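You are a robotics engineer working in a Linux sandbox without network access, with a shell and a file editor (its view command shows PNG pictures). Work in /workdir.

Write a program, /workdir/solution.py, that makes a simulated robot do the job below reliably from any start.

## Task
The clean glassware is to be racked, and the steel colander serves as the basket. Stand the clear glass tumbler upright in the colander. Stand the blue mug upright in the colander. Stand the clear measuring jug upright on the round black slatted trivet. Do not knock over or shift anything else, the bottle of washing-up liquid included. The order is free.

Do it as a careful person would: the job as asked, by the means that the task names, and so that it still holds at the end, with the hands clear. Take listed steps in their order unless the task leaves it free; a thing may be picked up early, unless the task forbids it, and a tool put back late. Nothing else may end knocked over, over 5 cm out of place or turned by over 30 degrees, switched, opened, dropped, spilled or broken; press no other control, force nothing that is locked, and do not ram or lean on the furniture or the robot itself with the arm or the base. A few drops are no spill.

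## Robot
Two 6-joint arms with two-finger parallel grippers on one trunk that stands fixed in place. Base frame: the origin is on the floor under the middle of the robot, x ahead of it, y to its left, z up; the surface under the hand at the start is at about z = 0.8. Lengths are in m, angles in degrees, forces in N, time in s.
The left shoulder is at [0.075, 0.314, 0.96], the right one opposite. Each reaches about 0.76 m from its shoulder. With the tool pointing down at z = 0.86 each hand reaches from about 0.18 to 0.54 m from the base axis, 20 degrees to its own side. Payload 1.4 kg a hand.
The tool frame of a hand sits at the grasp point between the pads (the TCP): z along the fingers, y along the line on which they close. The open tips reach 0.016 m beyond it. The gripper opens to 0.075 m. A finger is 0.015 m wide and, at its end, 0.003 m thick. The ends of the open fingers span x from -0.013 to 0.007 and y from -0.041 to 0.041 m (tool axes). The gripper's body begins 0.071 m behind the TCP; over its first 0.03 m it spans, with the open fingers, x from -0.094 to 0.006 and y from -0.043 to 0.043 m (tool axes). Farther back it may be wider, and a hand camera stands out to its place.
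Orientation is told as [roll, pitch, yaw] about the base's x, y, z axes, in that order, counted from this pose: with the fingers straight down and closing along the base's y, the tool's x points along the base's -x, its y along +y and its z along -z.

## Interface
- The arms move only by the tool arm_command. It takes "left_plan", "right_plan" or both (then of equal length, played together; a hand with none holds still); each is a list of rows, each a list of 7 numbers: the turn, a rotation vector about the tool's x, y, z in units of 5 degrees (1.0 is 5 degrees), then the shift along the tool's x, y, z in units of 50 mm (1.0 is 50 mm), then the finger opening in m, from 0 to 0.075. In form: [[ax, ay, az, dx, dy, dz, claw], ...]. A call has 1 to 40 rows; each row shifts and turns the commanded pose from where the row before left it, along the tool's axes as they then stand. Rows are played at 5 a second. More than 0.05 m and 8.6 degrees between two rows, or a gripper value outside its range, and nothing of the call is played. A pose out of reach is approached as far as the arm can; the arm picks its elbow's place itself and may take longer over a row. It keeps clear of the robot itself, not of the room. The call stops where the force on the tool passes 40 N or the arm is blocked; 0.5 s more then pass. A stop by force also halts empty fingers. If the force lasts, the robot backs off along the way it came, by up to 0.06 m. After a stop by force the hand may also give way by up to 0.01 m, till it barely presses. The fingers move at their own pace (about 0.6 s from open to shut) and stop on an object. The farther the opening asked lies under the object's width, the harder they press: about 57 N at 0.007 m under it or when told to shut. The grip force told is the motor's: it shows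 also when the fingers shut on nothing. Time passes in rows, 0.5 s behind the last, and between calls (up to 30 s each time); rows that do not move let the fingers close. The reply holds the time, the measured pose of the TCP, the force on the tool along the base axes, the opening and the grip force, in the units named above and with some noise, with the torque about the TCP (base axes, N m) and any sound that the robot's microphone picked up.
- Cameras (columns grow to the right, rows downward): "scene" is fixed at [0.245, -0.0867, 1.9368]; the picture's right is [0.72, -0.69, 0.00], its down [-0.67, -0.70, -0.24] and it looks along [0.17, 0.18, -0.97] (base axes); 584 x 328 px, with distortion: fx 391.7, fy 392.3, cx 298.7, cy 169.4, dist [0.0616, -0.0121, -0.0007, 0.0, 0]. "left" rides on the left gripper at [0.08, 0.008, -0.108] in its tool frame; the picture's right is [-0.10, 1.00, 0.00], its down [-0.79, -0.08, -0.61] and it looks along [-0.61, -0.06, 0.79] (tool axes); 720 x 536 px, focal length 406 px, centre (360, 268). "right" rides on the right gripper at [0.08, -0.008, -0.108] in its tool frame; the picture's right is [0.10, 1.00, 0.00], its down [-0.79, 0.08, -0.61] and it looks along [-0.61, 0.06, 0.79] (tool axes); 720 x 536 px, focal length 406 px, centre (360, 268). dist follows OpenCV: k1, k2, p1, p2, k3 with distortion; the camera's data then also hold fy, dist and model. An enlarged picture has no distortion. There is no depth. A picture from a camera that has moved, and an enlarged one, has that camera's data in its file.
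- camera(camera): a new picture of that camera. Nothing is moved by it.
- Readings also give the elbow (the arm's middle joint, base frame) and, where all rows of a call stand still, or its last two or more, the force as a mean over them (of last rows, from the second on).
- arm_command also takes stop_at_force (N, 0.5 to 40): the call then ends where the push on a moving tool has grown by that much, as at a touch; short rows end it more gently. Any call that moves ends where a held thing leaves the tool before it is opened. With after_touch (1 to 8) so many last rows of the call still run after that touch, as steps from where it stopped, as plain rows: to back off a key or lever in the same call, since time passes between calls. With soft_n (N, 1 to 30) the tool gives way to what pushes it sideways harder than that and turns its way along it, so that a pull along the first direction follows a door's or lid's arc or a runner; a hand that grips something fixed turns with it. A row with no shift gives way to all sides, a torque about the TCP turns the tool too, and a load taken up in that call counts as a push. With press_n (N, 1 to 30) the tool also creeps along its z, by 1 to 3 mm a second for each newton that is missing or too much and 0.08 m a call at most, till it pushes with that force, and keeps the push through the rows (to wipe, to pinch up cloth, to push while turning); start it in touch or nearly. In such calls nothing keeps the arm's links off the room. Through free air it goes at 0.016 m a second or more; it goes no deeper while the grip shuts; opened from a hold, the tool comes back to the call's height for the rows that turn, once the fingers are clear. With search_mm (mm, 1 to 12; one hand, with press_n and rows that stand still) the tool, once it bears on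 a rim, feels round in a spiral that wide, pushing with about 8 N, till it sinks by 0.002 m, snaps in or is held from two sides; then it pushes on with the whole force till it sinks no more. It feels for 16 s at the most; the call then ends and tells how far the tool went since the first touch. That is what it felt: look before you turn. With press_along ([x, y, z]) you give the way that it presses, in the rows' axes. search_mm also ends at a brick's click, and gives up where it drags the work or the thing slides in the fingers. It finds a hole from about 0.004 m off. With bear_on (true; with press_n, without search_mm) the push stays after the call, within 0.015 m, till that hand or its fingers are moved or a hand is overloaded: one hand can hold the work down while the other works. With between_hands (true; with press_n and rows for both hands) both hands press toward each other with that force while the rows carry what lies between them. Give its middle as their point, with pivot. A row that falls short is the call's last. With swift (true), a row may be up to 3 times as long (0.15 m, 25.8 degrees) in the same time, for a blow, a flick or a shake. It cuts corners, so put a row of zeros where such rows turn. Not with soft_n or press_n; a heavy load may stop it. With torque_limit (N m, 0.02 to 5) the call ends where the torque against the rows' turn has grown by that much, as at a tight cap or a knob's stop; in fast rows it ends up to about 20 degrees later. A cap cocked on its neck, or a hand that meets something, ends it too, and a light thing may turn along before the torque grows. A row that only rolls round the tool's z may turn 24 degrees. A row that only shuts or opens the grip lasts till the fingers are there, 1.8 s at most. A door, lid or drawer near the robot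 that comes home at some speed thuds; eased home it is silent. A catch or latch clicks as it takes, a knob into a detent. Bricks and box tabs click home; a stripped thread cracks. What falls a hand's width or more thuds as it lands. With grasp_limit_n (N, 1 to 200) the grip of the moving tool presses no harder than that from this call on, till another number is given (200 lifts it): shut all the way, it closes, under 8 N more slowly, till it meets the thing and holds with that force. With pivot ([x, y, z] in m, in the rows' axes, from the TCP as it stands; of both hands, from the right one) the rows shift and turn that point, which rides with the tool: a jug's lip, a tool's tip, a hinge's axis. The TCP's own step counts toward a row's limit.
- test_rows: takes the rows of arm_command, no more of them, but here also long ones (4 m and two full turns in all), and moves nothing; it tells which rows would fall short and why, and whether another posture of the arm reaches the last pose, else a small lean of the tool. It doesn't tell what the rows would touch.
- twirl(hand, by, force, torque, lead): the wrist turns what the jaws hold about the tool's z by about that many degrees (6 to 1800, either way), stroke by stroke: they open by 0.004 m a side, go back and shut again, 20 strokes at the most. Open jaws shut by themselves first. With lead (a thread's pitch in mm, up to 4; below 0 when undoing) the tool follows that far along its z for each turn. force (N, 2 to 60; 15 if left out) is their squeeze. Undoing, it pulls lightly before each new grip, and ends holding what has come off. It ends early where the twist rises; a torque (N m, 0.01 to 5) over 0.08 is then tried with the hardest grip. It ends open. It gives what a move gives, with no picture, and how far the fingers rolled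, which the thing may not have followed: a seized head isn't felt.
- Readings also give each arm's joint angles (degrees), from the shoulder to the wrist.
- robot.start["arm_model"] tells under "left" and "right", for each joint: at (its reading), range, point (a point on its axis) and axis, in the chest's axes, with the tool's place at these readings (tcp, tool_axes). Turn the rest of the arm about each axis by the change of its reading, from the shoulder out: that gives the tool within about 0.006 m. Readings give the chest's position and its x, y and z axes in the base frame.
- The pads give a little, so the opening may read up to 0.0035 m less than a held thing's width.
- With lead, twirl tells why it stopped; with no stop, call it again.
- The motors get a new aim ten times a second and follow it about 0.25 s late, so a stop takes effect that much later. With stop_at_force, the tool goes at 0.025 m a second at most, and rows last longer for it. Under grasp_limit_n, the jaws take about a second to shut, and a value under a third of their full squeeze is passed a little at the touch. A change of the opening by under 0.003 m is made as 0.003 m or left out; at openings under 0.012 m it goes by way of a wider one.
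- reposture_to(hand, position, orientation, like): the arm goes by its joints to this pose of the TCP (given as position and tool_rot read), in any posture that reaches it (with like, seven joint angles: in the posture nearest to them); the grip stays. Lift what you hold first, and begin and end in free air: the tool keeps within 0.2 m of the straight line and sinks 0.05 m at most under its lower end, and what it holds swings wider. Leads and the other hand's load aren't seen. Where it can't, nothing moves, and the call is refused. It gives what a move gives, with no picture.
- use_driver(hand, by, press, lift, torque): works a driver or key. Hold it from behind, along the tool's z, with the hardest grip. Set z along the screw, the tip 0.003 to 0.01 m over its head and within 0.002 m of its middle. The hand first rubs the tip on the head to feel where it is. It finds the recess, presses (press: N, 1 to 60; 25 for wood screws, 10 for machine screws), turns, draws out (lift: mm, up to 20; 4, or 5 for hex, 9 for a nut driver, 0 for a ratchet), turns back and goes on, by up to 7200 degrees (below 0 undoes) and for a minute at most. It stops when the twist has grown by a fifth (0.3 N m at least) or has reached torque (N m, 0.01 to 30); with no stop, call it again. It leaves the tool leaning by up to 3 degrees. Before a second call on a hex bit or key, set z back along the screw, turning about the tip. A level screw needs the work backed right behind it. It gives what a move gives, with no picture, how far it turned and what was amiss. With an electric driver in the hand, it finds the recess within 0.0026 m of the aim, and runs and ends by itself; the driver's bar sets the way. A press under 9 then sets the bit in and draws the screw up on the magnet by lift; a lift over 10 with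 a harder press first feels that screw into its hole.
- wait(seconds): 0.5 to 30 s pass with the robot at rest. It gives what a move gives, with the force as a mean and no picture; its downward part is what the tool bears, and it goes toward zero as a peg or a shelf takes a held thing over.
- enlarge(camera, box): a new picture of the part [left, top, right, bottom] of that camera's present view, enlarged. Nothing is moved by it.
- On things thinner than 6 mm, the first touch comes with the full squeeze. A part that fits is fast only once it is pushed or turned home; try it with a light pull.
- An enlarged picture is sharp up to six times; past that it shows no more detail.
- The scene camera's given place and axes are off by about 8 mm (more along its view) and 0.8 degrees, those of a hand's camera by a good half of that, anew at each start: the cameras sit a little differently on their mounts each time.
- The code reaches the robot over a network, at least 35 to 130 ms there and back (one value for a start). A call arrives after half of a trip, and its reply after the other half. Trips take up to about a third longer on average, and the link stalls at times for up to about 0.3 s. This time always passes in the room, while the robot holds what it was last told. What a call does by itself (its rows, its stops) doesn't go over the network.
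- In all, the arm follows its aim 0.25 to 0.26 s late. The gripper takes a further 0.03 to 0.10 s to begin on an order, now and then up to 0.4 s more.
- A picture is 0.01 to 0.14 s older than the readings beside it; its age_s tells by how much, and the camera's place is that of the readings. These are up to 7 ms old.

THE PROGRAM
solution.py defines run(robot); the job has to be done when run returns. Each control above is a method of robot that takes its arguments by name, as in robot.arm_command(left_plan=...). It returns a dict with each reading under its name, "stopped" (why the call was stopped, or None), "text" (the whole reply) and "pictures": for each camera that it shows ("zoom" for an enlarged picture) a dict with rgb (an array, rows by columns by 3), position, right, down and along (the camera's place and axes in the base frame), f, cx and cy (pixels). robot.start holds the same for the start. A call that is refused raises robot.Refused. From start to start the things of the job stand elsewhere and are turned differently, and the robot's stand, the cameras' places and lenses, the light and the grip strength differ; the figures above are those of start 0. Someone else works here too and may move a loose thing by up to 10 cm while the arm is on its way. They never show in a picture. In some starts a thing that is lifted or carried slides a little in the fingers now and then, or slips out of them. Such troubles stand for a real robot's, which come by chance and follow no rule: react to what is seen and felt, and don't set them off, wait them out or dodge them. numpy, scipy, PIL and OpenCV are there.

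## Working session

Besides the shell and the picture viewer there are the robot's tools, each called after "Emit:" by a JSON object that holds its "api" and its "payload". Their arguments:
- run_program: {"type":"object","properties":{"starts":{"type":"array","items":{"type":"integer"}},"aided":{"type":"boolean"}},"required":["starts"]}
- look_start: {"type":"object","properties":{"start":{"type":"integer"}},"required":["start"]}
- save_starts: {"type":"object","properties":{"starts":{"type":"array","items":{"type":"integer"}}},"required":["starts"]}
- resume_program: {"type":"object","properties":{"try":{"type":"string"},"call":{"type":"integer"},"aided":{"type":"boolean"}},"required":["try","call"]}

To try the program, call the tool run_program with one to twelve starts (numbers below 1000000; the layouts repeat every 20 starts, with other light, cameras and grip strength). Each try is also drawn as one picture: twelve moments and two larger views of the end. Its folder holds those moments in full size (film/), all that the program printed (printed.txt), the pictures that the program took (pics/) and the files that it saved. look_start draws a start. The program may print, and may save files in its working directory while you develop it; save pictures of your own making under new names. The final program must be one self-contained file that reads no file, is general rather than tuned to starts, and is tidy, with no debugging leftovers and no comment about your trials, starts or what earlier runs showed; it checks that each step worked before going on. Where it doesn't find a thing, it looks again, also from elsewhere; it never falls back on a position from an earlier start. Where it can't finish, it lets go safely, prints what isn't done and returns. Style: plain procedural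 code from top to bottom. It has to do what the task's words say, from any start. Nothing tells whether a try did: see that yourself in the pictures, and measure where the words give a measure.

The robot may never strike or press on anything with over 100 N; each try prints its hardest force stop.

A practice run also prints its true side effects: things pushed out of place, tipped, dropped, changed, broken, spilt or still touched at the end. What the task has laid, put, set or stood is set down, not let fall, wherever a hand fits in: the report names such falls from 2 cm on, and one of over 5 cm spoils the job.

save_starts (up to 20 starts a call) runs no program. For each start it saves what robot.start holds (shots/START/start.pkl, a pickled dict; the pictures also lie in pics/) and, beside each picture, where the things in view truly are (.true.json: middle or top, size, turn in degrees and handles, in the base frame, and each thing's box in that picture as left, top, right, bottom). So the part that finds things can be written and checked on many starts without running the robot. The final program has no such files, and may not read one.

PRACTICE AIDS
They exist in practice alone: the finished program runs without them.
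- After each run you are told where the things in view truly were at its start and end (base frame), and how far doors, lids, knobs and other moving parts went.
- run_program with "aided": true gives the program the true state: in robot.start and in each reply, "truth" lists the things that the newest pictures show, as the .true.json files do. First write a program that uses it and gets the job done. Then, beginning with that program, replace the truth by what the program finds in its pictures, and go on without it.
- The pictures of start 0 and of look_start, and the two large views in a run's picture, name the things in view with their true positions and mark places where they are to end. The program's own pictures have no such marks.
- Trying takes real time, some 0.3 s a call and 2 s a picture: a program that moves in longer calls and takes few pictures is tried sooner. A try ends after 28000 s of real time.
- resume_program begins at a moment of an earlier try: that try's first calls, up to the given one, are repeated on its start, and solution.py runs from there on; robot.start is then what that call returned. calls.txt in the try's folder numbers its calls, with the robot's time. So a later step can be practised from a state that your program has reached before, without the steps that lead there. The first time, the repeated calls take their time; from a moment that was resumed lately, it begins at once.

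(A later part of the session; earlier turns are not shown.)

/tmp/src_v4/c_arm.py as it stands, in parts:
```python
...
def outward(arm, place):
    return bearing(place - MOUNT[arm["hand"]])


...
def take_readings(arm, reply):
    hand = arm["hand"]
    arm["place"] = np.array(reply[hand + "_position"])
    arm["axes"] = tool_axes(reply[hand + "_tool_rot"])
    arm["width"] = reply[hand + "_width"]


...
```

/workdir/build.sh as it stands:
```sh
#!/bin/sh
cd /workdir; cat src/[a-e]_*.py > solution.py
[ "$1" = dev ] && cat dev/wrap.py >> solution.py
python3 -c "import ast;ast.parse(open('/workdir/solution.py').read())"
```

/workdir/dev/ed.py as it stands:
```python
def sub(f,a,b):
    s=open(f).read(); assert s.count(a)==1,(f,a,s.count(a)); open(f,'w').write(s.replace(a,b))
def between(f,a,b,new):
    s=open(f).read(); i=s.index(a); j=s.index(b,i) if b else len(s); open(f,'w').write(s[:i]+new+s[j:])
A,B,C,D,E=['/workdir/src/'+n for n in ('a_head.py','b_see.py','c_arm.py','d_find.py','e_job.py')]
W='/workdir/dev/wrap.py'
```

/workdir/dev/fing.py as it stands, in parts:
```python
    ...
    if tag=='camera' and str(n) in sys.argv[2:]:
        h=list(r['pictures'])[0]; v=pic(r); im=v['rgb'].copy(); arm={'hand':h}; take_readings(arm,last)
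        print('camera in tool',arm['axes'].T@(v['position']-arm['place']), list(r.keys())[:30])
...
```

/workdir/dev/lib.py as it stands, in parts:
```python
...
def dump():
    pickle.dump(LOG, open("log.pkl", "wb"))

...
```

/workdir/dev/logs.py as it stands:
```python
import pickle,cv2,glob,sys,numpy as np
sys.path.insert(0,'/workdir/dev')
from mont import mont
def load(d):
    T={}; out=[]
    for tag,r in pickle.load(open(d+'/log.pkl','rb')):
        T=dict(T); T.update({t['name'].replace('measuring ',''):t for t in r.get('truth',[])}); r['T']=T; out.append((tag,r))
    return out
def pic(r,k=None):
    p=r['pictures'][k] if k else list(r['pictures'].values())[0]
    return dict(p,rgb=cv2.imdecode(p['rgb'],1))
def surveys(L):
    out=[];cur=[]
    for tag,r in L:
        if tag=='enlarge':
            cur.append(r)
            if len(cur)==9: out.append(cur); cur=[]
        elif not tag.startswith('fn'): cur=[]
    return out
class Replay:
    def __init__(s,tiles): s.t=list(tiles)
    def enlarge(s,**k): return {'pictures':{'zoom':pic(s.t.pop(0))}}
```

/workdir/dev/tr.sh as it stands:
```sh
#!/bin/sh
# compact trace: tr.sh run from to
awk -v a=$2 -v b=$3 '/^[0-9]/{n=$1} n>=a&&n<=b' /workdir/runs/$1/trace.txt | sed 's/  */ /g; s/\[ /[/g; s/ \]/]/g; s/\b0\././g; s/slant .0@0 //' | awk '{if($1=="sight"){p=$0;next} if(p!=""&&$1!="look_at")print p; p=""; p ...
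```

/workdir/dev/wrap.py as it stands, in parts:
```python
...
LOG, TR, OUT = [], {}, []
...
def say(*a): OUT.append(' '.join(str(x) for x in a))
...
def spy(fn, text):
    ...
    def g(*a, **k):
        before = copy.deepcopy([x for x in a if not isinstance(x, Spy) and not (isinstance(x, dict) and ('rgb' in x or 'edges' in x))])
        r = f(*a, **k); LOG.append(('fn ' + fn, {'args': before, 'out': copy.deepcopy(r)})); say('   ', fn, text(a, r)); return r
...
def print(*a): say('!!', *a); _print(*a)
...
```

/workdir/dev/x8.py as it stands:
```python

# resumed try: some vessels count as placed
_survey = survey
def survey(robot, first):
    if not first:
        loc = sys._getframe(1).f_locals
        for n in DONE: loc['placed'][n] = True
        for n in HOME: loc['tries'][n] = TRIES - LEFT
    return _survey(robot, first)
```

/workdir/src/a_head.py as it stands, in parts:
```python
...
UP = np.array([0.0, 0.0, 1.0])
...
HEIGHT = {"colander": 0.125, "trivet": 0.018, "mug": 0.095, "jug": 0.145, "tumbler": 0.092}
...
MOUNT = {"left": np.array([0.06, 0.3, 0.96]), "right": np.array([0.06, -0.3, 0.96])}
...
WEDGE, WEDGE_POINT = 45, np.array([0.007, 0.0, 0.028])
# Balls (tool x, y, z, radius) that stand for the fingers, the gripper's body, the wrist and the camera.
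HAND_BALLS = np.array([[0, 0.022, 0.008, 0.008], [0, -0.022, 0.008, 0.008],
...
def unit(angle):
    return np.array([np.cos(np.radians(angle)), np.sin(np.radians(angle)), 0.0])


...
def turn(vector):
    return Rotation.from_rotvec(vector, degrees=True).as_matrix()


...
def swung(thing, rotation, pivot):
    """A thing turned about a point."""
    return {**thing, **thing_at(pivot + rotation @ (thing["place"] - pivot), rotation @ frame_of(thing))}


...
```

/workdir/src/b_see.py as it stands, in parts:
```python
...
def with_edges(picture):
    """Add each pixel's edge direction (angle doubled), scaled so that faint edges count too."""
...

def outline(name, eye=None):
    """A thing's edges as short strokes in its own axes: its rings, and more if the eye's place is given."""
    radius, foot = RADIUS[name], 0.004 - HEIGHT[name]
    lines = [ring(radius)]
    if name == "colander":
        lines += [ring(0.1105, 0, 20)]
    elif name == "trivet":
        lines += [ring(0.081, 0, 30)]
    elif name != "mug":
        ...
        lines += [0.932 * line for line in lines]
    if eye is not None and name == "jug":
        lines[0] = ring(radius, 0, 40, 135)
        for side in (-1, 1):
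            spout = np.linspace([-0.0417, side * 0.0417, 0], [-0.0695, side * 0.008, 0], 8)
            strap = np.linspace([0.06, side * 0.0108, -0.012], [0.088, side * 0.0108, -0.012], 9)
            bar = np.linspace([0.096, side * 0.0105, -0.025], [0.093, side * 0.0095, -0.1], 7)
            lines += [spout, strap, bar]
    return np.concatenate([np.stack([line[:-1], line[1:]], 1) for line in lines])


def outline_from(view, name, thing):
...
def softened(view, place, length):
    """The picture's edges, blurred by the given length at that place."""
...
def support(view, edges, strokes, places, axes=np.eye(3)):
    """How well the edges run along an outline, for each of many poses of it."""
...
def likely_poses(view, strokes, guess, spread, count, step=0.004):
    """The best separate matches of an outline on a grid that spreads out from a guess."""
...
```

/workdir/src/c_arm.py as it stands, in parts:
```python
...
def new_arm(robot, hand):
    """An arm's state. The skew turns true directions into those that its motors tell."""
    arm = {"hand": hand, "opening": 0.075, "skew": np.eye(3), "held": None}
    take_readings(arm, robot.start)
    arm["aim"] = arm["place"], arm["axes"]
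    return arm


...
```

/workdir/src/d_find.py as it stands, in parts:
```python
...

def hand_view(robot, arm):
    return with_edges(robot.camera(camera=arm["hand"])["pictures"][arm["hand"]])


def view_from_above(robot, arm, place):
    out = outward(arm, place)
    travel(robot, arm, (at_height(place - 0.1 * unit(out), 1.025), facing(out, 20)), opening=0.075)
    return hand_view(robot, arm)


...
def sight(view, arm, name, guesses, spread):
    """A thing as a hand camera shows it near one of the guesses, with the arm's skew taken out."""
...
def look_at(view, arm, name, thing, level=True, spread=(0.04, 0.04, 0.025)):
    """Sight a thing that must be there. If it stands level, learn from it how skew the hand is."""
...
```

```bash
cd /workdir; cat > dev/fcal.py <<'EOF'
import sys,glob,time; sys.path.insert(0,'/workdir/dev')
from logs import *
exec(''.join(open('/workdir/src/'+n).read() for n in ('a_head.py','b_see.py','c_arm.py')))
np.set_printoptions(precision=1,suppress=True,linewidth=200)
import os
if not os.path.exists('/tmp/fing.pkl'):
    J=[]
    for d in sorted(glob.glob('/workdir/runs/01[68]_*'))+['/workdir/runs/027_start121']:
        if not os.path.exists(d+'/log.pkl'): continue
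        seen={}; last={}
        for tag,r in load(d):
            for h in MOUNT:
                if h+'_position' in r: last[h]={k:x for k,x in r.items() if k.startswith(h)}
            if tag in('camera','start'):
                for h in MOUNT:
                    if h in r['pictures'] and last[h][h+'_width']>0.035:
                        key=(h,tag,round(last[h][h+'_width'],2))
                        seen[key]=seen.get(key,0)+1
                        if seen[key] in (1,3): J.append((d.split('/')[-1],h,tag,r['pictures'][h],last[h]))
    pickle.dump(J,open('/tmp/fing.pkl','wb'))
J=pickle.load(open('/tmp/fing.pkl','rb'))
def get(j):
    v=with_edges(dict(j[3],rgb=cv2.imdecode(j[3]['rgb'],1))); arm={'hand':j[1]}; take_readings(arm,j[4]); return v,arm
M0=np.array([[7,25,-53],[7,7,-8],[7,2.5,15],[-13,0,8],[-55,0,-34]])/1000
def strokes(M,arm):
    out=[]
    for s in (1,-1):
        P=((M+[0,arm['width']/2,0])*[1,s,1])@arm['axes'].T
        for a,b in ((0,1),(1,2),(3,4)):
            l=np.linspace(P[a],P[b],int(np.linalg.norm(M0[a]-M0[b])/0.003)); out.append(np.stack([l[:-1],l[1:]],1))
    return np.concatenate(out)
def fit(v,arm,M,start=None):
    g={'place':arm['place'] if start is None else start,'axis':UP,'yaw':0.0}
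    for spread,step in ((0.018,0.002),(0.003,0.0005))[start is not None:]:
        g=likely_poses(v,strokes(M,arm),g,[spread]*3,1,step)[0]
    return g
if __name__=='__main__':
    sel=[j for j in J if j[2]=='camera'][::3]; D=[get(j) for j in sel]; M=M0.copy(); print(len(J),len(D))
    for v,a in D: del v['rgb']
    G=[fit(v,a,M) for v,a in D]
    for it in range(5):
        f=lambda M:np.mean([support(v,softened(v,g['place'],0.0006 if it<2 else 0.00025),strokes(M,a),g['place'][None])[0] for (v,a),g in zip(D,G)])
        for (i,k) in [(0,1),(1,1),(2,1),(1,2),(3,0),(4,0),(3,1),(4,1)]*2:
            c=[]
            for d in (-2,-1,-.5,-.2,0,.2,.5,1,2):
                N=M.copy(); N[i,k]+=d/1000; c.append((f(N),d))
            M[i,k]+=max(c)[1]/1000
        G=[fit(v,a,M,g['place']) for (v,a),g in zip(D,G)]
        T=np.array([a['axes'].T@(g['place']-a['place']) for (v,a),g in zip(D,G)])*1000
        print(it,np.mean([g['score'] for g in G]).round(3),(M*1000).round(1).tolist(),T.mean(0),T.std(0))
    for j,t,g in list(zip(sel,T,G))[:24]: print(j[0],j[1],j[4][j[1]+'_width'],t,round(float(g['score']),2))
EOF
time python3 dev/fcal.py
```

```text
163 42
0 1.061 [[7.0, 25.0, -53.0], [7.0, 6.8, -7.8], [7.0, 2.3, 15.0], [-14.5, -0.2, 8.0], [-51.0, 1.5, -34.0]] [ 2.4 -0.6 -6.7] [3.9 3.1 4.8]
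1 1.116 [[7.0, 25.0, -53.0], [7.0, 6.6, -7.6], [7.0, 2.5, 15.0], [-14.7, -0.4, 8.0], [-50.2, 1.7, -34.0]] [ 2.3 -0.6 -6.1] [3.8 3.1 4.3]
2 1.127 [[7.0, 25.0, -53.0], [7.0, 6.6, -7.8], [7.0, 2.5, 15.0], [-14.4, -0.4, 8.0], [-50.0, 1.7, -34.0]] [ 2.3 -0.6 -5.9] [3.9 3.1 4.4]
3 1.132 [[7.0, 25.0, -53.0], [7.0, 6.6, -8.0], [7.0, 2.5, 15.0], [-14.2, -0.4, 8.0], [-49.8, 1.7, -34.0]] [ 2.3 -0.6 -5.8] [3.9 3.1 4.2]
4 1.135 [[7.0, 25.0, -53.0], [7.0, 6.6, -8.2], [7.0, 2.5, 15.0], [-14.2, -0.4, 8.0], [-49.6, 1.7, -34.0]] [ 2.3 -0.6 -5.7] [3.8 3.1 4.2]
016_start62 right 0.0399 [ 7.4 -6.5 -5.8] 1.39
016_start62 right 0.0395 [ 9.2 -5.8 -7.9] 1.65
016_start62 left 0.0399 [-0.7 -1.1 -6. ] 1.07
016_start65 right 0.04 [-1.7 -1.1 -0.3] 0.82
016_start65 left 0.04 [-4.7 -0.4  0.1] 1.24
016_start67 right 0.065 [ 3.2 -2.9 -7.5] 1.05
016_start67 left 0.0416 [ 4.6  3.4 -5. ] 0.91
016_start71 right 0.0646 [ 0.2  3.7 -8.5] 1.17
016_start71 left 0.0749 [ 0.8 -2.7 -5. ] 1.23
016_start71 left 0.0746 [ 0.8 -2.9 -6.1] 1.19
016_start78 right 0.0649 [ 4.2 -6.5 -7.2] 1.22
016_start78 left 0.039 [ 3.6  4.5 -3.9] 1.13
016_start79 right 0.04 [2.  0.2 0.6] 0.81
016_start79 left 0.04 [-0.2  2.7 -4.2] 0.95
016_start81 right 0.04 [  7.1   1.6 -10.4] 0.82
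016_start81 left 0.04 [  7.5  -1.9 -10.5] 1.12
016_start81 left 0.0751 [ 7.4 -1.1 -9.8] 1.16
016_start89 left 0.075 [ 1.   1.7 -3.5] 1.15
016_start89 left 0.075 [ 1.1  1.7 -3.5] 1.08
016_start93 left 0.04 [ 3.8 -0.7 -7.8] 1.05
016_start95 right 0.065 [-1.4 -0.5 -5.3] 1.15
016_start95 left 0.039 [-5.5 -1.4  6.1] 0.91
016_start96 left 0.0751 [ 4.1 -2.6 -6.2] 1.25
016_start96 left 0.0418 [ 4.6 -2.8 -7.1] 0.86
real	0m22.282s
user	0m15.727s
sys	0m6.563s
```

```bash
cd /workdir; cat > dev/fcal2.py <<'EOF'
from fcal import *
M=np.array([[7.0, 25.0, -53.0], [7.0, 6.6, -8.2], [7.0, 2.5, 15.0], [-14.2, -0.4, 8.0], [-49.6, 1.7, -34.0]])/1000+[0.0023,0,-0.0057]
cams={}
for j in J:
    v,a=get(j); del v['rgb']; v['edges']=cv2.GaussianBlur(v['edges'],(0,0),0.7); cams.setdefault(j[:2],[]).append((v,a,j))
T={}
for c,P in cams.items():
    G=[(fit(v,a,M),a) for v,a,j in P]; T[c]=np.median([a['axes'].T@(g['place']-a['place']) for g,a in G],0)
    for v,a,j in P: v.pop('blurred')
grid=np.array(list(product((-1,-.5,0,.5,1),repeat=3)))*0.0008
def total(M,T,move):
    s=[];N={}
    for c,P in cams.items():
        ts=T[c]+(grid if move else grid[62:63])
        sc=sum(support(v,v['edges'],strokes(M,a),a['place']+ts@a['axes'].T) for v,a,j in P)
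        N[c]=ts[sc.argmax()]; s.append(sc.max())
    return sum(s)/len(J),N
for it in range(6):
    for (i,k) in [(slice(None),1),(slice(None),1),(0,1),(1,1),(2,1),(1,2),(3,0),(4,0),(3,1),(4,1),(0,0),(2,0)]:
        c=[]
        for d in (-.6,-.2,0,.2,.6):
            N=M.copy(); N[i,k]+=d/1000; s,TT=total(N,T,True); c.append((s,d,TT))
        s,d,T=max(c,key=lambda x:x[0]); M[i,k]+=d/1000
    A=np.array(list(T.values()))*1000
    print(it,round(float(s),3),(M*1000).round(1).tolist(),len(A),A.mean(0),A.std(0),flush=True)
pickle.dump((M,T),open('/tmp/fmodel.pkl','wb'))
EOF
cd dev; time python3 fcal2.py
```

```text
0 0.997 [[9.3, 25.2, -58.7], [9.3, 6.8, -14.1], [9.3, 2.9, 9.3], [-11.3, -0.2, 2.3], [-47.1, 1.9, -39.7]] 39 [-1.5 -0.3  2.2] [3.8 3.3 4.5]
1 1.007 [[9.3, 25.2, -58.7], [9.3, 6.8, -14.3], [9.5, 2.9, 9.3], [-11.1, 0.0, 2.3], [-46.5, 1.9, -39.7]] 39 [-1.8 -0.3  3. ] [3.8 3.3 4.4]
2 1.008 [[9.3, 25.2, -58.7], [9.3, 6.8, -14.3], [9.5, 2.9, 9.3], [-11.1, 0.0, 2.3], [-46.3, 1.9, -39.7]] 39 [-1.9 -0.3  3.1] [3.8 3.3 4.3]
3 1.011 [[9.3, 25.0, -58.7], [9.3, 6.8, -14.5], [9.3, 2.9, 9.3], [-10.9, 0.0, 2.3], [-46.1, 1.9, -39.7]] 39 [-1.8 -0.3  3.5] [3.8 3.3 4.4]
4 1.011 [[9.3, 25.0, -58.7], [9.3, 6.8, -14.7], [9.3, 2.9, 9.3], [-10.7, 0.0, 2.3], [-45.9, 1.9, -39.7]] 39 [-1.9 -0.3  3.6] [3.8 3.3 4.4]
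5 1.014 [[9.3, 24.8, -58.7], [9.3, 6.8, -15.3], [9.1, 2.9, 9.3], [-10.7, 0.0, 2.3], [-45.7, 1.9, -39.7]] 39 [-1.8 -0.3  4. ] [3.8 3.3 4.5]
real	0m58.426s
user	0m54.420s
sys	0m4.196s
```

```bash
cd /workdir/dev; cat > fcal3.py <<'EOF'
from fcal import *
_,T=pickle.load(open('/tmp/fmodel.pkl','rb'))
M=np.array([[7.3,24.8,-54.7],[7.3,6.8,-11.3],[7.3,2.9,13.3],[-12.5,0,6.3],[-47.5,1.9,-35.7]])/1000
R={}
for j in J:
    v,a=get(j); t0=time.process_time(); g=fit(v,a,M); dt=time.process_time()-t0
    e=(a['axes'].T@(g['place']-a['place'])-T[j[:2]])*1000+[-1.8,0,4]
    R.setdefault((j[2],j[1],round(a['width'],2)>0.05),[]).append((round(float(np.linalg.norm(e)),1),round(float(g['score']),2)))
for k,x in R.items(): print(k,len(x),'median',np.median(x,0),'worst',sorted(x)[-5:],'low',sorted(x,key=lambda y:y[1])[:3])
print(dt)
EOF
python3 fcal3.py
```

```text
('start', 'left', True) 19 median [0.8 1.2] worst [(0.9, 1.33), (1.3, 1.11), (1.3, 1.19), (1.3, 1.2), (1.6, 1.17)] low [(0.5, 0.99), (0.6, 1.04), (0.4, 1.08)]
('start', 'right', True) 19 median [0.8 1.4] worst [(2.3, 1.48), (2.7, 1.28), (3.0, 1.47), (3.7, 0.64), (5.8, 0.31)] low [(5.8, 0.31), (3.7, 0.64), (1.2, 0.83)]
('camera', 'right', False) 22 median [1.8 1. ] worst [(3.9, 0.88), (4.0, 0.78), (4.3, 0.75), (4.7, 0.73), (5.3, 1.06)] low [(4.7, 0.73), (4.3, 0.75), (4.0, 0.78)]
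('camera', 'right', True) 22 median [1.2 1.1] worst [(1.9, 1.31), (2.2, 0.96), (2.2, 1.0), (4.6, 1.22), (5.0, 1.05)] low [(0.7, 0.9), (1.3, 0.95), (1.8, 0.95)]
('camera', 'left', True) 41 median [0.6 1.2] worst [(1.1, 1.16), (1.1, 1.38), (1.2, 1.33), (1.2, 1.46), (2.0, 1.2)] low [(0.2, 0.99), (1.0, 1.1), (0.7, 1.11)]
('camera', 'left', False) 40 median [0.8 1. ] worst [(2.0, 1.07), (2.8, 0.97), (3.3, 1.2), (3.4, 1.06), (4.0, 0.96)] low [(0.8, 0.71), (0.8, 0.76), (0.9, 0.77)]
0.04035171900000023
```

```bash
cd /workdir; cat > /tmp/e.py <<'EOF'
import sys; sys.path.insert(0,'/workdir/dev')
from ed import *
sub(A,'''# Balls (tool x''','''# A finger's edges as the hand's camera sees them: two ends each, in tool axes, y counted from its pad.
FINGER_EDGES = np.array([[[7.3, 24.8, -54.7], [7.3, 6.8, -11.3]], [[7.3, 6.8, -11.3], [7.3, 2.9, 13.3]],
                         [[-12.5, 0, 6.3], [-47.5, 1.9, -35.7]]]) / 1000
# The ways in which that camera may sit off its given place.
MISMOUNTS = np.array(list(product(np.linspace(-0.015, 0.015, 25), repeat=3)))
# Balls (tool x''')
sub(B,'''    return np.concatenate([np.stack([line[:-1], line[1:]], 1) for line in lines])

''','''    return strokes_of(lines)


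def finger_outline(width):
    """The edges of both fingers as short strokes in the tool's axes."""
    edges = np.concatenate([(FINGER_EDGES + [0, width / 2, 0]) * [1, side, 1] for side in (1, -1)])
    return strokes_of([np.linspace(a, b, int(np.linalg.norm(a - b) / 0.003)) for a, b in edges])

''')
sub(B,'''def outline(name, eye=None):''','''def strokes_of(lines):
    return np.concatenate([np.stack([line[:-1], line[1:]], 1) for line in lines])


def outline(name, eye=None):''')
between(D,'def hand_view(','def view_from_above(','''def calibrated(arm, picture):
    """A hand camera's picture, with the camera put where the fingers in this and earlier ones show it to sit."""
    view, axes = with_edges(picture), arm["axes"]
    if not arm["held"]:
        edges, strokes = softened(view, arm["place"], 0.0005), finger_outline(arm["width"])
        arm["mount_scores"] += support(view, edges, strokes, arm["place"] - MISMOUNTS @ axes.T, axes)
    return dict(view, position=view["position"] + axes @ MISMOUNTS[arm["mount_scores"].argmax()])


def hand_view(robot, arm):
    return calibrated(arm, robot.camera(camera=arm["hand"])["pictures"][arm["hand"]])


''')
sub(C,'''    take_readings(arm, robot.start)
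''','''    arm["mount_scores"] = -400 * np.square(MISMOUNTS).sum(1)
    take_readings(arm, robot.start)
''')
EOF
python3 /tmp/e.py; cd dev; cat > fcal4.py <<'EOF'
from fcal import *
exec(open('/workdir/src/d_find.py').read())
_,T=pickle.load(open('/tmp/fmodel.pkl','rb'))
for use in (0,1):
  S={}; E={}
  for j in J:
    if j[2]=='start' and not use: continue
    a={'hand':j[1],'held':None}; take_readings(a,j[4]); a['mount_scores']=S.setdefault(j[:2],-400*np.square(MISMOUNTS).sum(1))
    t0=time.process_time(); calibrated(a,dict(j[3],rgb=cv2.imdecode(j[3]['rgb'],1))); dt=time.process_time()-t0
    if j[2]!='start': E.setdefault(j[:2],[]).append((-MISMOUNTS[a['mount_scores'].argmax()]-T[j[:2]])*1000+[-1.8,0,4])
  for h in MOUNT:
    for k in (0,1):
        e=np.array([x[k] for c,x in E.items() if c[1]==h and len(x)>k]); print(use,h,k,e.mean(0),e.std(0),abs(e).max(0))
print(dt)
EOF
python3 fcal4.py
```

```text
0 left 0 [ 0.3  0.  -0.2] [0.5 0.4 1.1] [1.2 0.6 2.2]
0 left 1 [ 0.1 -0.  -0.1] [0.5 0.4 1.2] [1.2 0.7 2.5]
0 right 0 [0.3 0.2 0.1] [1.3 0.5 1.9] [2.7 1.2 4.4]
0 right 1 [0.1 0.1 0.3] [1.  0.6 1.8] [2.2 1.2 3.5]
1 left 0 [0.1 0.  0.4] [0.4 0.4 0.9] [0.9 0.6 2.2]
1 left 1 [ 0.1 -0.   0.1] [0.4 0.4 0.9] [0.9 0.7 2.2]
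1 right 0 [-0.   0.2  1. ] [1.1 0.4 2.2] [3.5 1.2 8.2]
1 right 1 [-0.1  0.2  0.8] [0.8 0.4 1.7] [1.5 0.7 3.5]
0.15003566599999374
```

```bash
cd /workdir; cat >> dev/wrap.py <<'EOF'
_cal = calibrated
def calibrated(arm, picture):
    v = _cal(arm, picture); m = tuple(np.round(MISMOUNTS[arm['mount_scores'].argmax()] * 1000).astype(int).tolist())
    if np.linalg.norm(np.subtract(m, TR.get('m' + arm['hand'], (99, 0, 0)))) > 2.5: say('    mount', arm['hand'], m); TR['m' + arm['hand']] = m
    return v
EOF
sed -i "s/        if TR:/        if 'mug' in TR:/; s/before = copy.deepcopy(\[x for x in a if/before = copy.deepcopy([{p: q for p, q in x.items() if p != 'mount_scores'} if isinstance(x, dict) else x for x in a if/" dev/wrap.py
./build.sh dev; cat dev/x8.py >> solution.py; echo "DONE=['jug','mug']; LEFT=3" >> solution.py
```

```text
(no output)
```

Emit:
{"api": "resume_program", "payload": {"try": "026_start121", "call": 106, "aided": true}}

```text
start 121: the program ran to its end; ended at 219 s after 54 calls; force stops 0; side effects: none; picture: runs/028_start121/film.png
truly, at the start (base frame, m): tumbler middle [0.425, 0.37, 0.846], turned 112.0 degrees; colander middle [0.404, 0.14, 0.862], turned -2.0 degrees; mug middle [0.3, 0.445, 0.847], turned 107.0 degrees; measuring jug middle [0.392, -0.195, 0.872], turned -58.0 degrees; trivet middle [0.684, -0.025, 0.809], turned 1.0 degrees; washing-up liquid middle [0.728, 0.157, 0.912], turned -178.0 degrees; cup of peas middle [0.58, -0.19, 0.838], turned -90.0 degrees; cup of sweetcorn middle [0.705, -0.235, 0.838], turned -90.0 degrees; top counter unit drawer middle [0.51, 0.655, 0.684], slid to 0.0 (shut 0.0, open 0.475); right burner knob middle [0.589, 0.482, 0.851], turned to 0.0 degrees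 (shut 0.0, open 160.0); second counter unit drawer middle [0.51, 0.655, 0.562], slid to 0.0 (shut 0.0, open 0.475); pot lid middle [0.915, -0.18, 0.824], turned -90.0 degrees
truly, at the end (base frame, m): tumbler middle [0.397, 0.188, 0.894], turned 88.0 degrees; colander middle [0.404, 0.14, 0.862], turned -2.0 degrees; mug middle [0.422, 0.127, 0.871], turned 50.0 degrees; measuring jug middle [0.668, -0.027, 0.89], turned -155.0 degrees; trivet middle [0.684, -0.025, 0.809], turned 1.0 degrees; washing-up liquid middle [0.728, 0.157, 0.912], turned -178.0 degrees
truly, parts that move: top counter unit drawer slides from 0 (shut) to 475 (open) mm: 0 at the start, 0 to 0 on the way, 0 at the end; right burner knob turns from 0 (shut) to 160 (open) degrees: 0 at the start, 0 to 0 on the way, 0 at the end; second counter unit drawer slides from 0 (shut) to 475 (open) mm: 0 at the start, 0 to 0 on the way, 0 at the end
END jug off 0.005 z 0.818 tilt 0; mug off 0.028 z 0.824 tilt 3; tumbler off 0.049 z 0.848 tilt 2; m-t 0.077
```

Emit:
{"api": "resume_program", "payload": {"try": "026_start127", "call": 77, "aided": true}}

```text
start 127: the program ran to its end; ended at 184 s after 52 calls; force stops 0; side effects: none; picture: runs/029_start127/film.png
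truly, at the start (base frame, m): tumbler middle [0.511, 0.447, 0.846], turned 116.0 degrees; colander middle [0.5, 0.1, 0.862], turned -90.0 degrees; mug middle [0.352, 0.395, 0.847], turned -105.0 degrees; measuring jug middle [0.457, -0.158, 0.872], turned 166.0 degrees; trivet middle [0.72, -0.03, 0.809], turned -90.0 degrees; washing-up liquid middle [0.874, 0.139, 0.912], turned -166.0 degrees; cup of peas middle [0.63, -0.19, 0.838], turned -90.0 degrees; top counter unit drawer middle [0.56, 0.655, 0.684], slid to 0.0 (shut 0.0, open 0.475); cup of sweetcorn middle [0.755, -0.235, 0.838], turned -90.0 degrees; right burner knob middle [0.639, 0.482, 0.851], turned to 0.0 degrees (shut 0.0, open 160.0); second counter unit drawer middle [0.56, 0.655, 0.562], slid to 0.0 (shut 0.0, open 0.475)
truly, at the end (base frame, m): tumbler middle [0.485, 0.143, 0.892], turned 91.0 degrees; colander middle [0.5, 0.1, 0.862], turned -90.0 degrees; mug middle [0.492, 0.062, 0.871], turned -146.0 degrees; measuring jug middle [0.719, -0.04, 0.89], turned -146.0 degrees; trivet middle [0.72, -0.03, 0.809], turned -90.0 degrees; washing-up liquid middle [0.874, 0.139, 0.912], turned -166.0 degrees
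truly, parts that move: top counter unit drawer slides from 0 (shut) to 475 (open) mm: 0 at the start, 0 to 0 on the way, 0 at the end; right burner knob turns from 0 (shut) to 160 (open) degrees: 0 at the start, 0 to 0 on the way, 0 at the end; second counter unit drawer slides from 0 (shut) to 475 (open) mm: 0 at the start, 0 to 0 on the way, 0 at the end; dial turns from 0 (shut) to 355 (open) degrees: 0 at the start, 0 to 0 on the way, 0 at the end; left burner knob turns from 0 (shut) to 160 (open) degrees: 0 at the start, 0 to 0 on the way, 0 at the end
END jug off 0.011 z 0.818 tilt 0; mug off 0.028 z 0.824 tilt 6; tumbler off 0.046 z 0.846 tilt 2; m-t 0.074
```

Emit:
{"api": "resume_program", "payload": {"try": "026_start125", "call": 122, "aided": true}}

```text
start 125: the program ran to its end; ended at 414 s after 158 calls; force stops 0; side effects: none; picture: runs/030_start125/film.png
truly, at the start (base frame, m): tumbler middle [0.521, 0.272, 0.846], turned 168.0 degrees; colander middle [0.486, 0.048, 0.862], turned 171.0 degrees; mug middle [0.412, 0.432, 0.847], turned 152.0 degrees; measuring jug middle [0.48, -0.272, 0.872], turned -65.0 degrees; trivet middle [0.77, -0.08, 0.809], turned -90.0 degrees; washing-up liquid middle [0.932, 0.057, 0.912], turned 107.0 degrees; top counter unit drawer middle [0.61, 0.605, 0.684], slid to 0.0 (shut 0.0, open 0.475); cup of peas middle [0.68, -0.24, 0.838], turned -90.0 degrees; right burner knob middle [0.689, 0.432, 0.851], turned to 0.0 degrees (shut 0.0, open 160.0)
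truly, at the end (base frame, m): tumbler middle [0.505, 0.267, 0.846], turned 144.0 degrees; colander middle [0.486, 0.048, 0.862], turned 170.0 degrees; mug middle [0.502, 0.041, 0.869], turned -1.0 degrees; measuring jug middle [0.766, -0.082, 0.89], turned -163.0 degrees; trivet middle [0.77, -0.08, 0.809], turned -90.0 degrees; washing-up liquid middle [0.932, 0.057, 0.912], turned 107.0 degrees
truly, parts that move: top counter unit drawer slides from 0 (shut) to 475 (open) mm: 0 at the start, 0 to 0 on the way, 0 at the end; right burner knob turns from 0 (shut) to 160 (open) degrees: 0 at the start, 0 to 0 on the way, 0 at the end; dial turns from 0 (shut) to 355 (open) degrees: 0 at the start, 0 to 0 on the way, 0 at the end; second counter unit drawer slides from 0 (shut) to 475 (open) mm: 0 at the start, 0 to 0 on the way, 0 at the end; left burner knob turns from 0 (shut) to 160 (open) degrees: 0 at the start, 0 to 0 on the way, 0 at the end
Setback: the tumbler came down on something too high
Setback: the tumbler came down on something too high
Setback: the tumbler came down on something too high
Not done: the tumbler is not seen standing at the colander.
END jug off 0.010 z 0.818 tilt 0; mug off 0.007 z 0.822 tilt 0; tumbler off 0.220 z 0.800 tilt 0; m-t 0.227
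```

```bash
cd /workdir; grep -h mount runs/028*/trace.txt runs/029*/trace.txt; dev/tr.sh 030_start125 0 36 200;  dev/tr.sh 030_start125 58 84 200 | grep -v "take\|close_on"
```

```text
    mount left (-9, -9, 5)
    mount left (-5, -4, 3)
 survey col [.473 .045 .925] 1.05 | tri [.752 -.08 .818] 1.23 | mug [.468 .044 .917] 1.51 y-3 | jug [.765 -.078 .963] .91 y-163 | tum [.503 .272 .892] .89
10 t203 view_from_above l20 [.391 .095 1.024] e [3 -3 -1] [0 -20 -31] F [5 -3 2] w .075 
 mount left (8, -1, -6)
 look_at colander [.48 .045 .935] err [-6. -3. 11.] yaw 5 s .93 skew 4.5@166
 look_at mug [.481 .037 .926] err [-3. -4. 10.] slant .3@-6 yaw -5 s 1.10 skew 4.5@166
== work tumbler
12 t208 take l13 [.464 .308 .967] e [3 -1 0] [-1 -24 -3] F [4 1 0] w .0389 tum[.521 .272 .892]t0 mug[.484 .041 .916]t0 
 mount left (9, -1, -10)
 look_at tumbler [.51 .278 .904] err [-11. 6. 12.] yaw 7 s .55 skew 5.7@-169
14 t211 take l3 [.485 .312 .948] e [2 -2 8] [1 -26 -4] F [-1 -1 2] w .0389 tum[.521 .272 .892]t0 mug[.484 .041 .916]t0 
 look_at tumbler [.512 .276 .903] err [-9. 4. 11.] yaw 21 s .52 skew 5.7@-170
16 t214 close_on l7 [.511 .31 .883] e [3 -1 9] [1 -26 -4] F [-1 1 1] w .0389 tum[.521 .272 .892]t0 mug[.484 .041 .916]t0 
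17 t215 close_on l3 [.509 .311 .875] e [3 -2 10] [1 -26 -4] F [-3 0 1] w .0389 tum[.521 .272 .892]t0 mug[.484 .041 .916]t0 
18 t219 close_on l1 [.51 .31 .875] e [5 -2 10] [2 -26 -4] F [-2 0 2] w .0061 tum[.51 .274 .893]t1 mug[.484 .041 .916]t0 
19 t222 rack_cup l15 [.509 .311 1.052] e [-1 0 -3] [2 -25 -4] F [0 1 -2] w .0061 tum[.509 .276 1.068]t2 mug[.484 .041 .916]t0 
 sight tumbler [.508 .275 1.079] err [-1. -1. 11.] slant 2.2@-11 yaw 27 s .58
 check_hold tumbler slid 2 swung 1 depth 27
21 t225 rack_cup l8 [.485 .152 1.052] e [-1 2 -4] [1 -24 -22] F [-5 2 -5] w .0061 tum[.474 .123 1.068]t2 mug[.484 .041 .916]t0 
 moved_by colander [.001 .003 .]
24 t227 rack_cup l2 [.488 .15 1.028] e [1 2 -9] [4 -22 -22] F [-4 2 -5] w .0061 tum[.477 .125 1.042]t5 mug[.484 .041 .916]t0 
 sight tumbler [.476 .118 1.053] err [-1. -7. 11.] slant 4.5@-57 yaw -2 s .54
 check_hold tumbler slid -0 swung 0 depth 27
 sight mug [.481 .043 .935] err [-3. 2. 18.] slant 3.3@-68 yaw -4 s .74
27 t230 set_down l7 [.489 .151 1.] e [1 0 -5] [4 -23 -22] F [6 -3 2] w .0061 tum[.478 .124 1.014]t4 mug[.484 .041 .916]t0 
28 t232 set_down l5 [.487 .15 .998] e [2 -1 4] [4 -26 -23] F [4 -2 3] w .0061 tum[.477 .123 1.012]t2 mug[.484 .041 .916]t0 
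29 t233 set_down l2 [.487 .15 .998] e [1 0 11] [4 -27 -23] F [4 -2 5] w .0061 tum[.477 .123 1.013]t2 mug[.484 .041 .916]t0 
30 t234 set_down l2 [.489 .149 .996] e [4 -2 18] [4 -28 -23] F [2 -2 7] w .0063 tum[.478 .123 1.012]t3 mug[.484 .041 .917]t0 
!! Setback: the tumbler came down on something too high
 sight tumbler [.474 .116 1.022] err [-4. -7. 10.] slant 3.4@-78 yaw 6 s .57
 check_hold tumbler slid -1 swung 4 depth 28
32 t240 stand_on_counter l21 [.503 .307 .935] e [-4 1 -9] [1 -27 -1] F [5 0 -2] w .0061 tum[.501 .271 .952]t3 mug[.484 .041 .916]t0 
 sight tumbler [.501 .272 .962] err [-. 1. 10.] slant 2.3@-35 yaw 31 s .59
 check_hold tumbler slid -0 swung 1 depth 28
34 t243 set_down l2 [.501 .307 .929] e [-5 0 -5] [0 -27 -1] F [2 0 -2] w .0061 tum[.5 .27 .947]t3 mug[.484 .041 .916]t0 
35 t244 set_down l3 [.506 .307 .918] e [-5 1 -6] [0 -29 0] F [3 0 -1] w .0061 tum[.505 .269 .935]t2 mug[.484 .041 .916]t0 
36 t245 set_down l2 [.506 .307 .913] e [-6 1 -4] [0 -29 0] F [3 -1 0] w .0063 tum[.505 .269 .93]t2 mug[.484 .041 .916]t0 
 look_at tumbler [.501 .272 .901] err [-8. 4. 9.] yaw 8 s .53 skew 6.3@-170
 look_at tumbler [.509 .271 .898] err [-. 3. 6.] yaw 10 s .48 skew 4.8@-175
 look_at tumbler [.507 .271 .9] err [-2. 3. 8.] yaw 20 s .53 skew 5.0@-173
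68 t291 rack_cup l15 [.502 .304 1.056] e [-3 0 -3] [2 -24 -5] F [-8 0 -8] w .007 tum[.502 .27 1.079]t1 mug[.484 .041 .916]t0 
 sight tumbler [.502 .271 1.087] err [. 1. 8.] slant 1.5@-13 yaw 30 s .56
 check_hold tumbler slid 0 swung 0 depth 30
70 t294 rack_cup l8 [.48 .151 1.052] e [-1 0 -4] [1 -23 -22] F [-4 2 -5] w .007 tum[.47 .123 1.074]t2 mug[.484 .041 .916]t0 
 moved_by colander [.001 .001 .]
73 t296 rack_cup l2 [.481 .15 1.029] e [0 1 -8] [4 -21 -22] F [6 -2 1] w .007 tum[.472 .124 1.049]t4 mug[.484 .041 .916]t0 
 sight tumbler [.472 .116 1.058] err [-. -8. 9.] slant 4.1@-68 yaw 4 s .57
 check_hold tumbler slid -0 swung 1 depth 30
 sight mug [.483 .043 .932] err [-1. 2. 16.] slant 3.4@-72 yaw -11 s .75
76 t299 set_down l6 [.485 .151 .994] e [1 -1 -5] [4 -21 -22] F [6 -3 1] w .007 tum[.474 .122 1.014]t4 mug[.483 .041 .916]t0 
77 t301 set_down l5 [.484 .151 .992] e [1 -2 4] [4 -24 -22] F [6 -2 4] w .007 tum[.474 .122 1.012]t2 mug[.483 .041 .916]t0 
78 t302 set_down l2 [.483 .151 .992] e [0 -2 11] [4 -25 -22] F [2 -1 5] w .007 tum[.474 .123 1.013]t2 mug[.483 .041 .917]t0 
79 t303 set_down l2 [.484 .151 .991] e [1 -2 19] [4 -26 -22] F [3 -1 7] w .007 tum[.474 .123 1.013]t2 mug[.483 .041 .917]t0 
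!! Setback: the tumbler came down on something too high
 sight tumbler [.473 .117 1.02] err [-1. -6. 7.] slant 2.6@-98 yaw -4 s .57
 check_hold tumbler slid -0 swung 2 depth 31
81 t309 stand_on_counter l22 [.498 .307 .932] e [-4 1 -10] [0 -24 -1] F [6 1 -1] w .007 tum[.499 .272 .954]t3 mug[.483 .041 .916]t0 
 sight tumbler [.501 .272 .961] err [2. . 7.] slant 2.9@-24 yaw 25 s .59
 check_hold tumbler slid 1 swung 0 depth 30
83 t311 set_down l2 [.499 .308 .924] e [-3 2 -8] [0 -24 0] F [8 0 -2] w .007 tum[.5 .271 .947]t3 mug[.483 .041 .916]t0 
84 t312 set_down l3 [.5 .305 .91] e [-5 1 -12] [-1 -26 0] F [6 0 -1] w .007 tum[.502 .269 .933]t3 mug[.483 .041 .916]t0 
```

```bash
cd /workdir; cat > dev/colsee.py <<'EOF'
import sys,glob,os; sys.path.insert(0,'/workdir/dev')
from logs import *
from multiprocessing import Pool
cv2.setNumThreads(1)
exec(''.join(open('/workdir/src/'+n).read() for n in ('a_head.py','b_see.py','c_arm.py','d_find.py','e_job.py')))
np.set_printoptions(precision=0,suppress=True,linewidth=200)
def tp(T,n): t=T[n]; return np.array(t['centre'])-{'mug':.019,'jug':.0145}.get(n,0)*unit(t['yaw'])+HEIGHT[n]/2*UP
def one(d):
    L=load(d); out=[]; arm={'hand':'left','held':None,'mount_scores':-400*np.square(MISMOUNTS).sum(1)}; col=None; after=False
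    for i,(tag,r) in enumerate(L):
        if 'left_position' in r: take_readings(arm,r)
        if tag=='fn look_at' and 'colander' in [a for a in r['args'] if isinstance(a,str)]: col=r['out']; colT=tp(r['T'],'colander')
        if tag=='fn moved_by': after=r['args'][0]=='colander'; sh=r['out']
        if tag=='camera' and 'left' in r['pictures']:
            arm['held']='x' if arm['width']<0.02 else None; v=calibrated(arm,pic(r))
            if L[i+2][0]=='fn look_at' and L[i+2][1]['args'][1]=='colander':
                arm['skew']=np.eye(3); col2=look_at(v,arm,'colander',L[i+2][1]['out']); skew=arm['skew']
            if after and arm['held']:
                after=False; name=L[i+1][1]['args'][1]; arm['skew']=skew
                held=sight(v,arm,name,[L[i+1][1]['out']],(.017,.017,.017)); T=r['T']; rel=tp(T,'colander')-tp(T,name)
                seen=sight(v,arm,'colander',[dict(col2,place=col2['place']+sh)],(.017,.017,.017))
                a2=dict(arm); 
                try: s2=look_at(v,a2,'colander',dict(col2,place=col2['place']+sh),True,(.017,.017,.017)); h2=swung(held,a2['skew'].T@skew,arm['place'])
                except Setback: s2=seen; h2=held
                end=[x for t,x in L[i:] if t=='fn survey'][0]['T']; fs=outward(arm,colT)+135; o=turn(-fs*UP)@(tp(end,name)-tp(end,'colander'))
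                out.append((name,d[-3:],(col['place']+sh-L[i+1][1]['out']['place']-rel)*1000,(col2['place']+sh-held['place']-rel)*1000,(seen['place']-held['place']-rel)*1000,(s2['place']-h2['place']-rel)*1000,round(float(seen['score']),2),o[:2]*1000))
    return out
with Pool(2) as p: R=sum(p.map(one,[d for d in sorted(glob.glob('/workdir/runs/01[68]_*')) if os.path.exists(d+'/log.pkl')]),[])
for x in R:
    if x[0]=='mug': print(*x[1:])
np.set_printoptions(precision=1)
for n in ('mug','tumbler'):
    for k,l in ((2,'old'),(3,'calibrated'),(4,'resight'),(5,'relevel')): e=np.array([x[k] for x in R if x[0]==n]); print(n,l,e.mean(0),e.std(0),abs(e).max(0))
    print(np.sort([x[6] for x in R if x[0]==n])*100)
EOF
time python3 dev/colsee.py
```

```text
t62 [13.  2. -3.] [ 7. -0.  8.] [ 24. -10.   2.] [ 24. -10.   2.] 0.32 [-21.  -7.]
t62 [ 4. -2.  2.] [ 4. -2.  3.] [  2. -10.   3.] [  2. -10.   3.] 0.23 [-43.  -4.]
t65 [-2.  2. -1.] [-3.  1.  2.] [-2. -0.  5.] [-2. -0.  5.] 0.39 [-16.   3.]
t67 [ 0. -5.  3.] [ 2. -5.  2.] [2. 2. 3.] [2. 2. 3.] 0.35 [-24.   4.]
t71 [-11.  -1.   1.] [-11.  -1.   1.] [2. 0. 3.] [2. 0. 3.] 0.38 [-19.  10.]
t78 [ 4. -7.  1.] [ 3. -7.  1.] [ 21. -10.   1.] [ 21. -10.   1.] 0.31 [-26.   0.]
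t79 [ 0. -9. -1.] [ 0. -9.  0.] [15. -6.  1.] [15. -6.  1.] 0.34 [-24.  10.]
t81 [-11.  -1.   1.] [-8.  3.  1.] [ 0.  0. 21.] [ 0.  0. 21.] 0.37 [-24.  10.]
t89 [ 8.  2. -2.] [ 9.  3. -1.] [15. -4.  4.] [15. -4.  4.] 0.32 [-19.  -5.]
t93 [ 2. -1.  1.] [ 2. -1.  0.] [15. -4.  2.] [15. -4.  2.] 0.37 [-22.   2.]
t95 [5. 4. 3.] [8. 1. 2.] [20. -9.  2.] [20. -9.  2.] 0.36 [-14.  -2.]
t96 [ 3. -2.  8.] [ 4. -3.  6.] [14. -4.  5.] [14. -4.  5.] 0.34 [-19.   4.]
103 [8. 2. 0.] [10. -0. -1.] [ 20. -12.  -1.] [ 20. -12.  -1.] 0.33 [-15.  -1.]
104 [12. -8.  8.] [10. -5.  6.] [31. -7.  5.] [31. -7.  5.] 0.29 [-24.  -1.]
106 [ 0. -1.  4.] [ 2. -2.  2.] [17. -6.  4.] [17. -6.  4.] 0.38 [-20.   3.]
108 [-13.  -5.   4.] [-13.  -7.   5.] [ 3. -8.  1.] [ 3. -8.  1.] 0.33 [-21.  16.]
110 [-1. -5.  5.] [ 1. -4.  5.] [14. -8.  5.] [14. -8.  5.] 0.39 [-20.   7.]
114 [ 4.  4. -4.] [ 2.  4. -5.] [22. -5. -0.] [22. -5. -0.] 0.32 [-14.   1.]
117 [-7. -3.  1.] [-4. -6.  2.] [ 3. -0.  8.] [ 3. -0.  8.] 0.37 [-18.  12.]
t62 [6. 2. 5.] [6. 0. 5.] [18. -9.  4.] [18. -9.  4.] 0.35 [-15.  -2.]
mug old [ 1.3 -1.5  2. ] [7.  3.8 3.1] [13.   8.8  8.3]
mug calibrated [ 1.5 -2.   2.2] [6.5 3.5 2.9] [13.1  8.7  7.6]
mug resight [12.7 -5.6  3.8] [9.2 4.  4.4] [31.2 11.8 20.5]
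mug relevel [12.7 -5.6  3.8] [9.2 4.  4.4] [31.2 11.8 20.5]
[23. 29. 31. 32. 32. 32. 33. 33. 34. 34. 35. 35. 36. 37. 37. 37. 38. 38. 39. 39.]
tumbler old [-4.4  3.4  4.3] [3.1 4.3 0.7] [ 9.6 10.9  5.4]
tumbler calibrated [-4.   3.3  3.3] [3.5 4.9 2.8] [ 9.6 14.5  7. ]
tumbler resight [2.4 5.8 0.6] [6.4 1.9 6.8] [12.3  8.8 19.1]
tumbler relevel [2.4 6.3 0.4] [6.4 2.2 6.9] [12.3 11.  19.1]
[41. 42. 44. 44. 46. 47. 50. 51. 51. 52. 53. 54. 55. 56. 57. 61. 63. 63.]
real	0m55.508s
user	1m15.025s
sys	0m31.417s
```

```bash
cd /workdir; sed -i "s/im=v\['rgb'\].copy(); arm={'hand':h}; take_readings(arm,last)/im=v['rgb'].copy(); arm={'hand':h,'held':None,'mount_scores':-400*np.square(MISMOUNTS).sum(1)}; take_readings(arm,last); v=calibrated(arm,v); ims.append(im.copy())/; /camera in tool/d" dev/fing.py; python3 dev/fing.py 030_start125 15; grep -h "look_at tumbler" runs/01[68]*/trace.txt | sed 's/.* s \([0-9.]*\) .*/\1/' | sort -n | tr '\n' ' '; echo; grep -h "look_at jug" runs/01[68]*/trace.txt | sed 's/.* s \([0-9.]*\) .*/\1/' | sort -n | tr '\n' ' '
```

```text
0.48 0.57 0.58 0.60 0.60 0.61 0.61 0.61 0.62 0.63 0.63 0.64 0.64 0.64 0.65 0.65 0.66 0.66 0.67 0.67 0.68 0.69 0.69 0.69 0.70 0.70 0.70 0.70 0.71 0.71 0.71 0.72 0.72 0.72 0.72 0.72 0.72 0.73 0.73 0.74 0.74 0.74 0.74 0.75 0.76 0.76 0.77 0.77 0.77 0.78 0.80 0.80 0.80 0.81 0.81 0.82 0.83 0.84 0.85 0.87 0.87 0.88 0.88 0.88 0.90 0.91 0.91 0.92 0.95 0.97 0.98 1.02 
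0.46 0.50 0.53 0.54 0.56 0.59 0.59 0.60 0.60 0.60 0.60 0.61 0.61 0.62 0.62 0.63 0.63 0.63 0.64 0.65 0.65 0.66 0.66 0.67 0.68 0.69 0.71 0.72 0.73 0.73 0.74 0.74 0.74 0.74 0.75 0.75 0.75 0.75 0.75 0.76 0.76 0.76 0.77 0.77 0.77 0.78 0.78 0.78 0.78 0.79 0.79 0.79 0.79 0.79 0.79 0.80 0.81 0.81 0.81 0.84 0.85 0.86 0.88 0.89 0.90 0.93 0.93 0.97 0.99 0.99 1.03 
```

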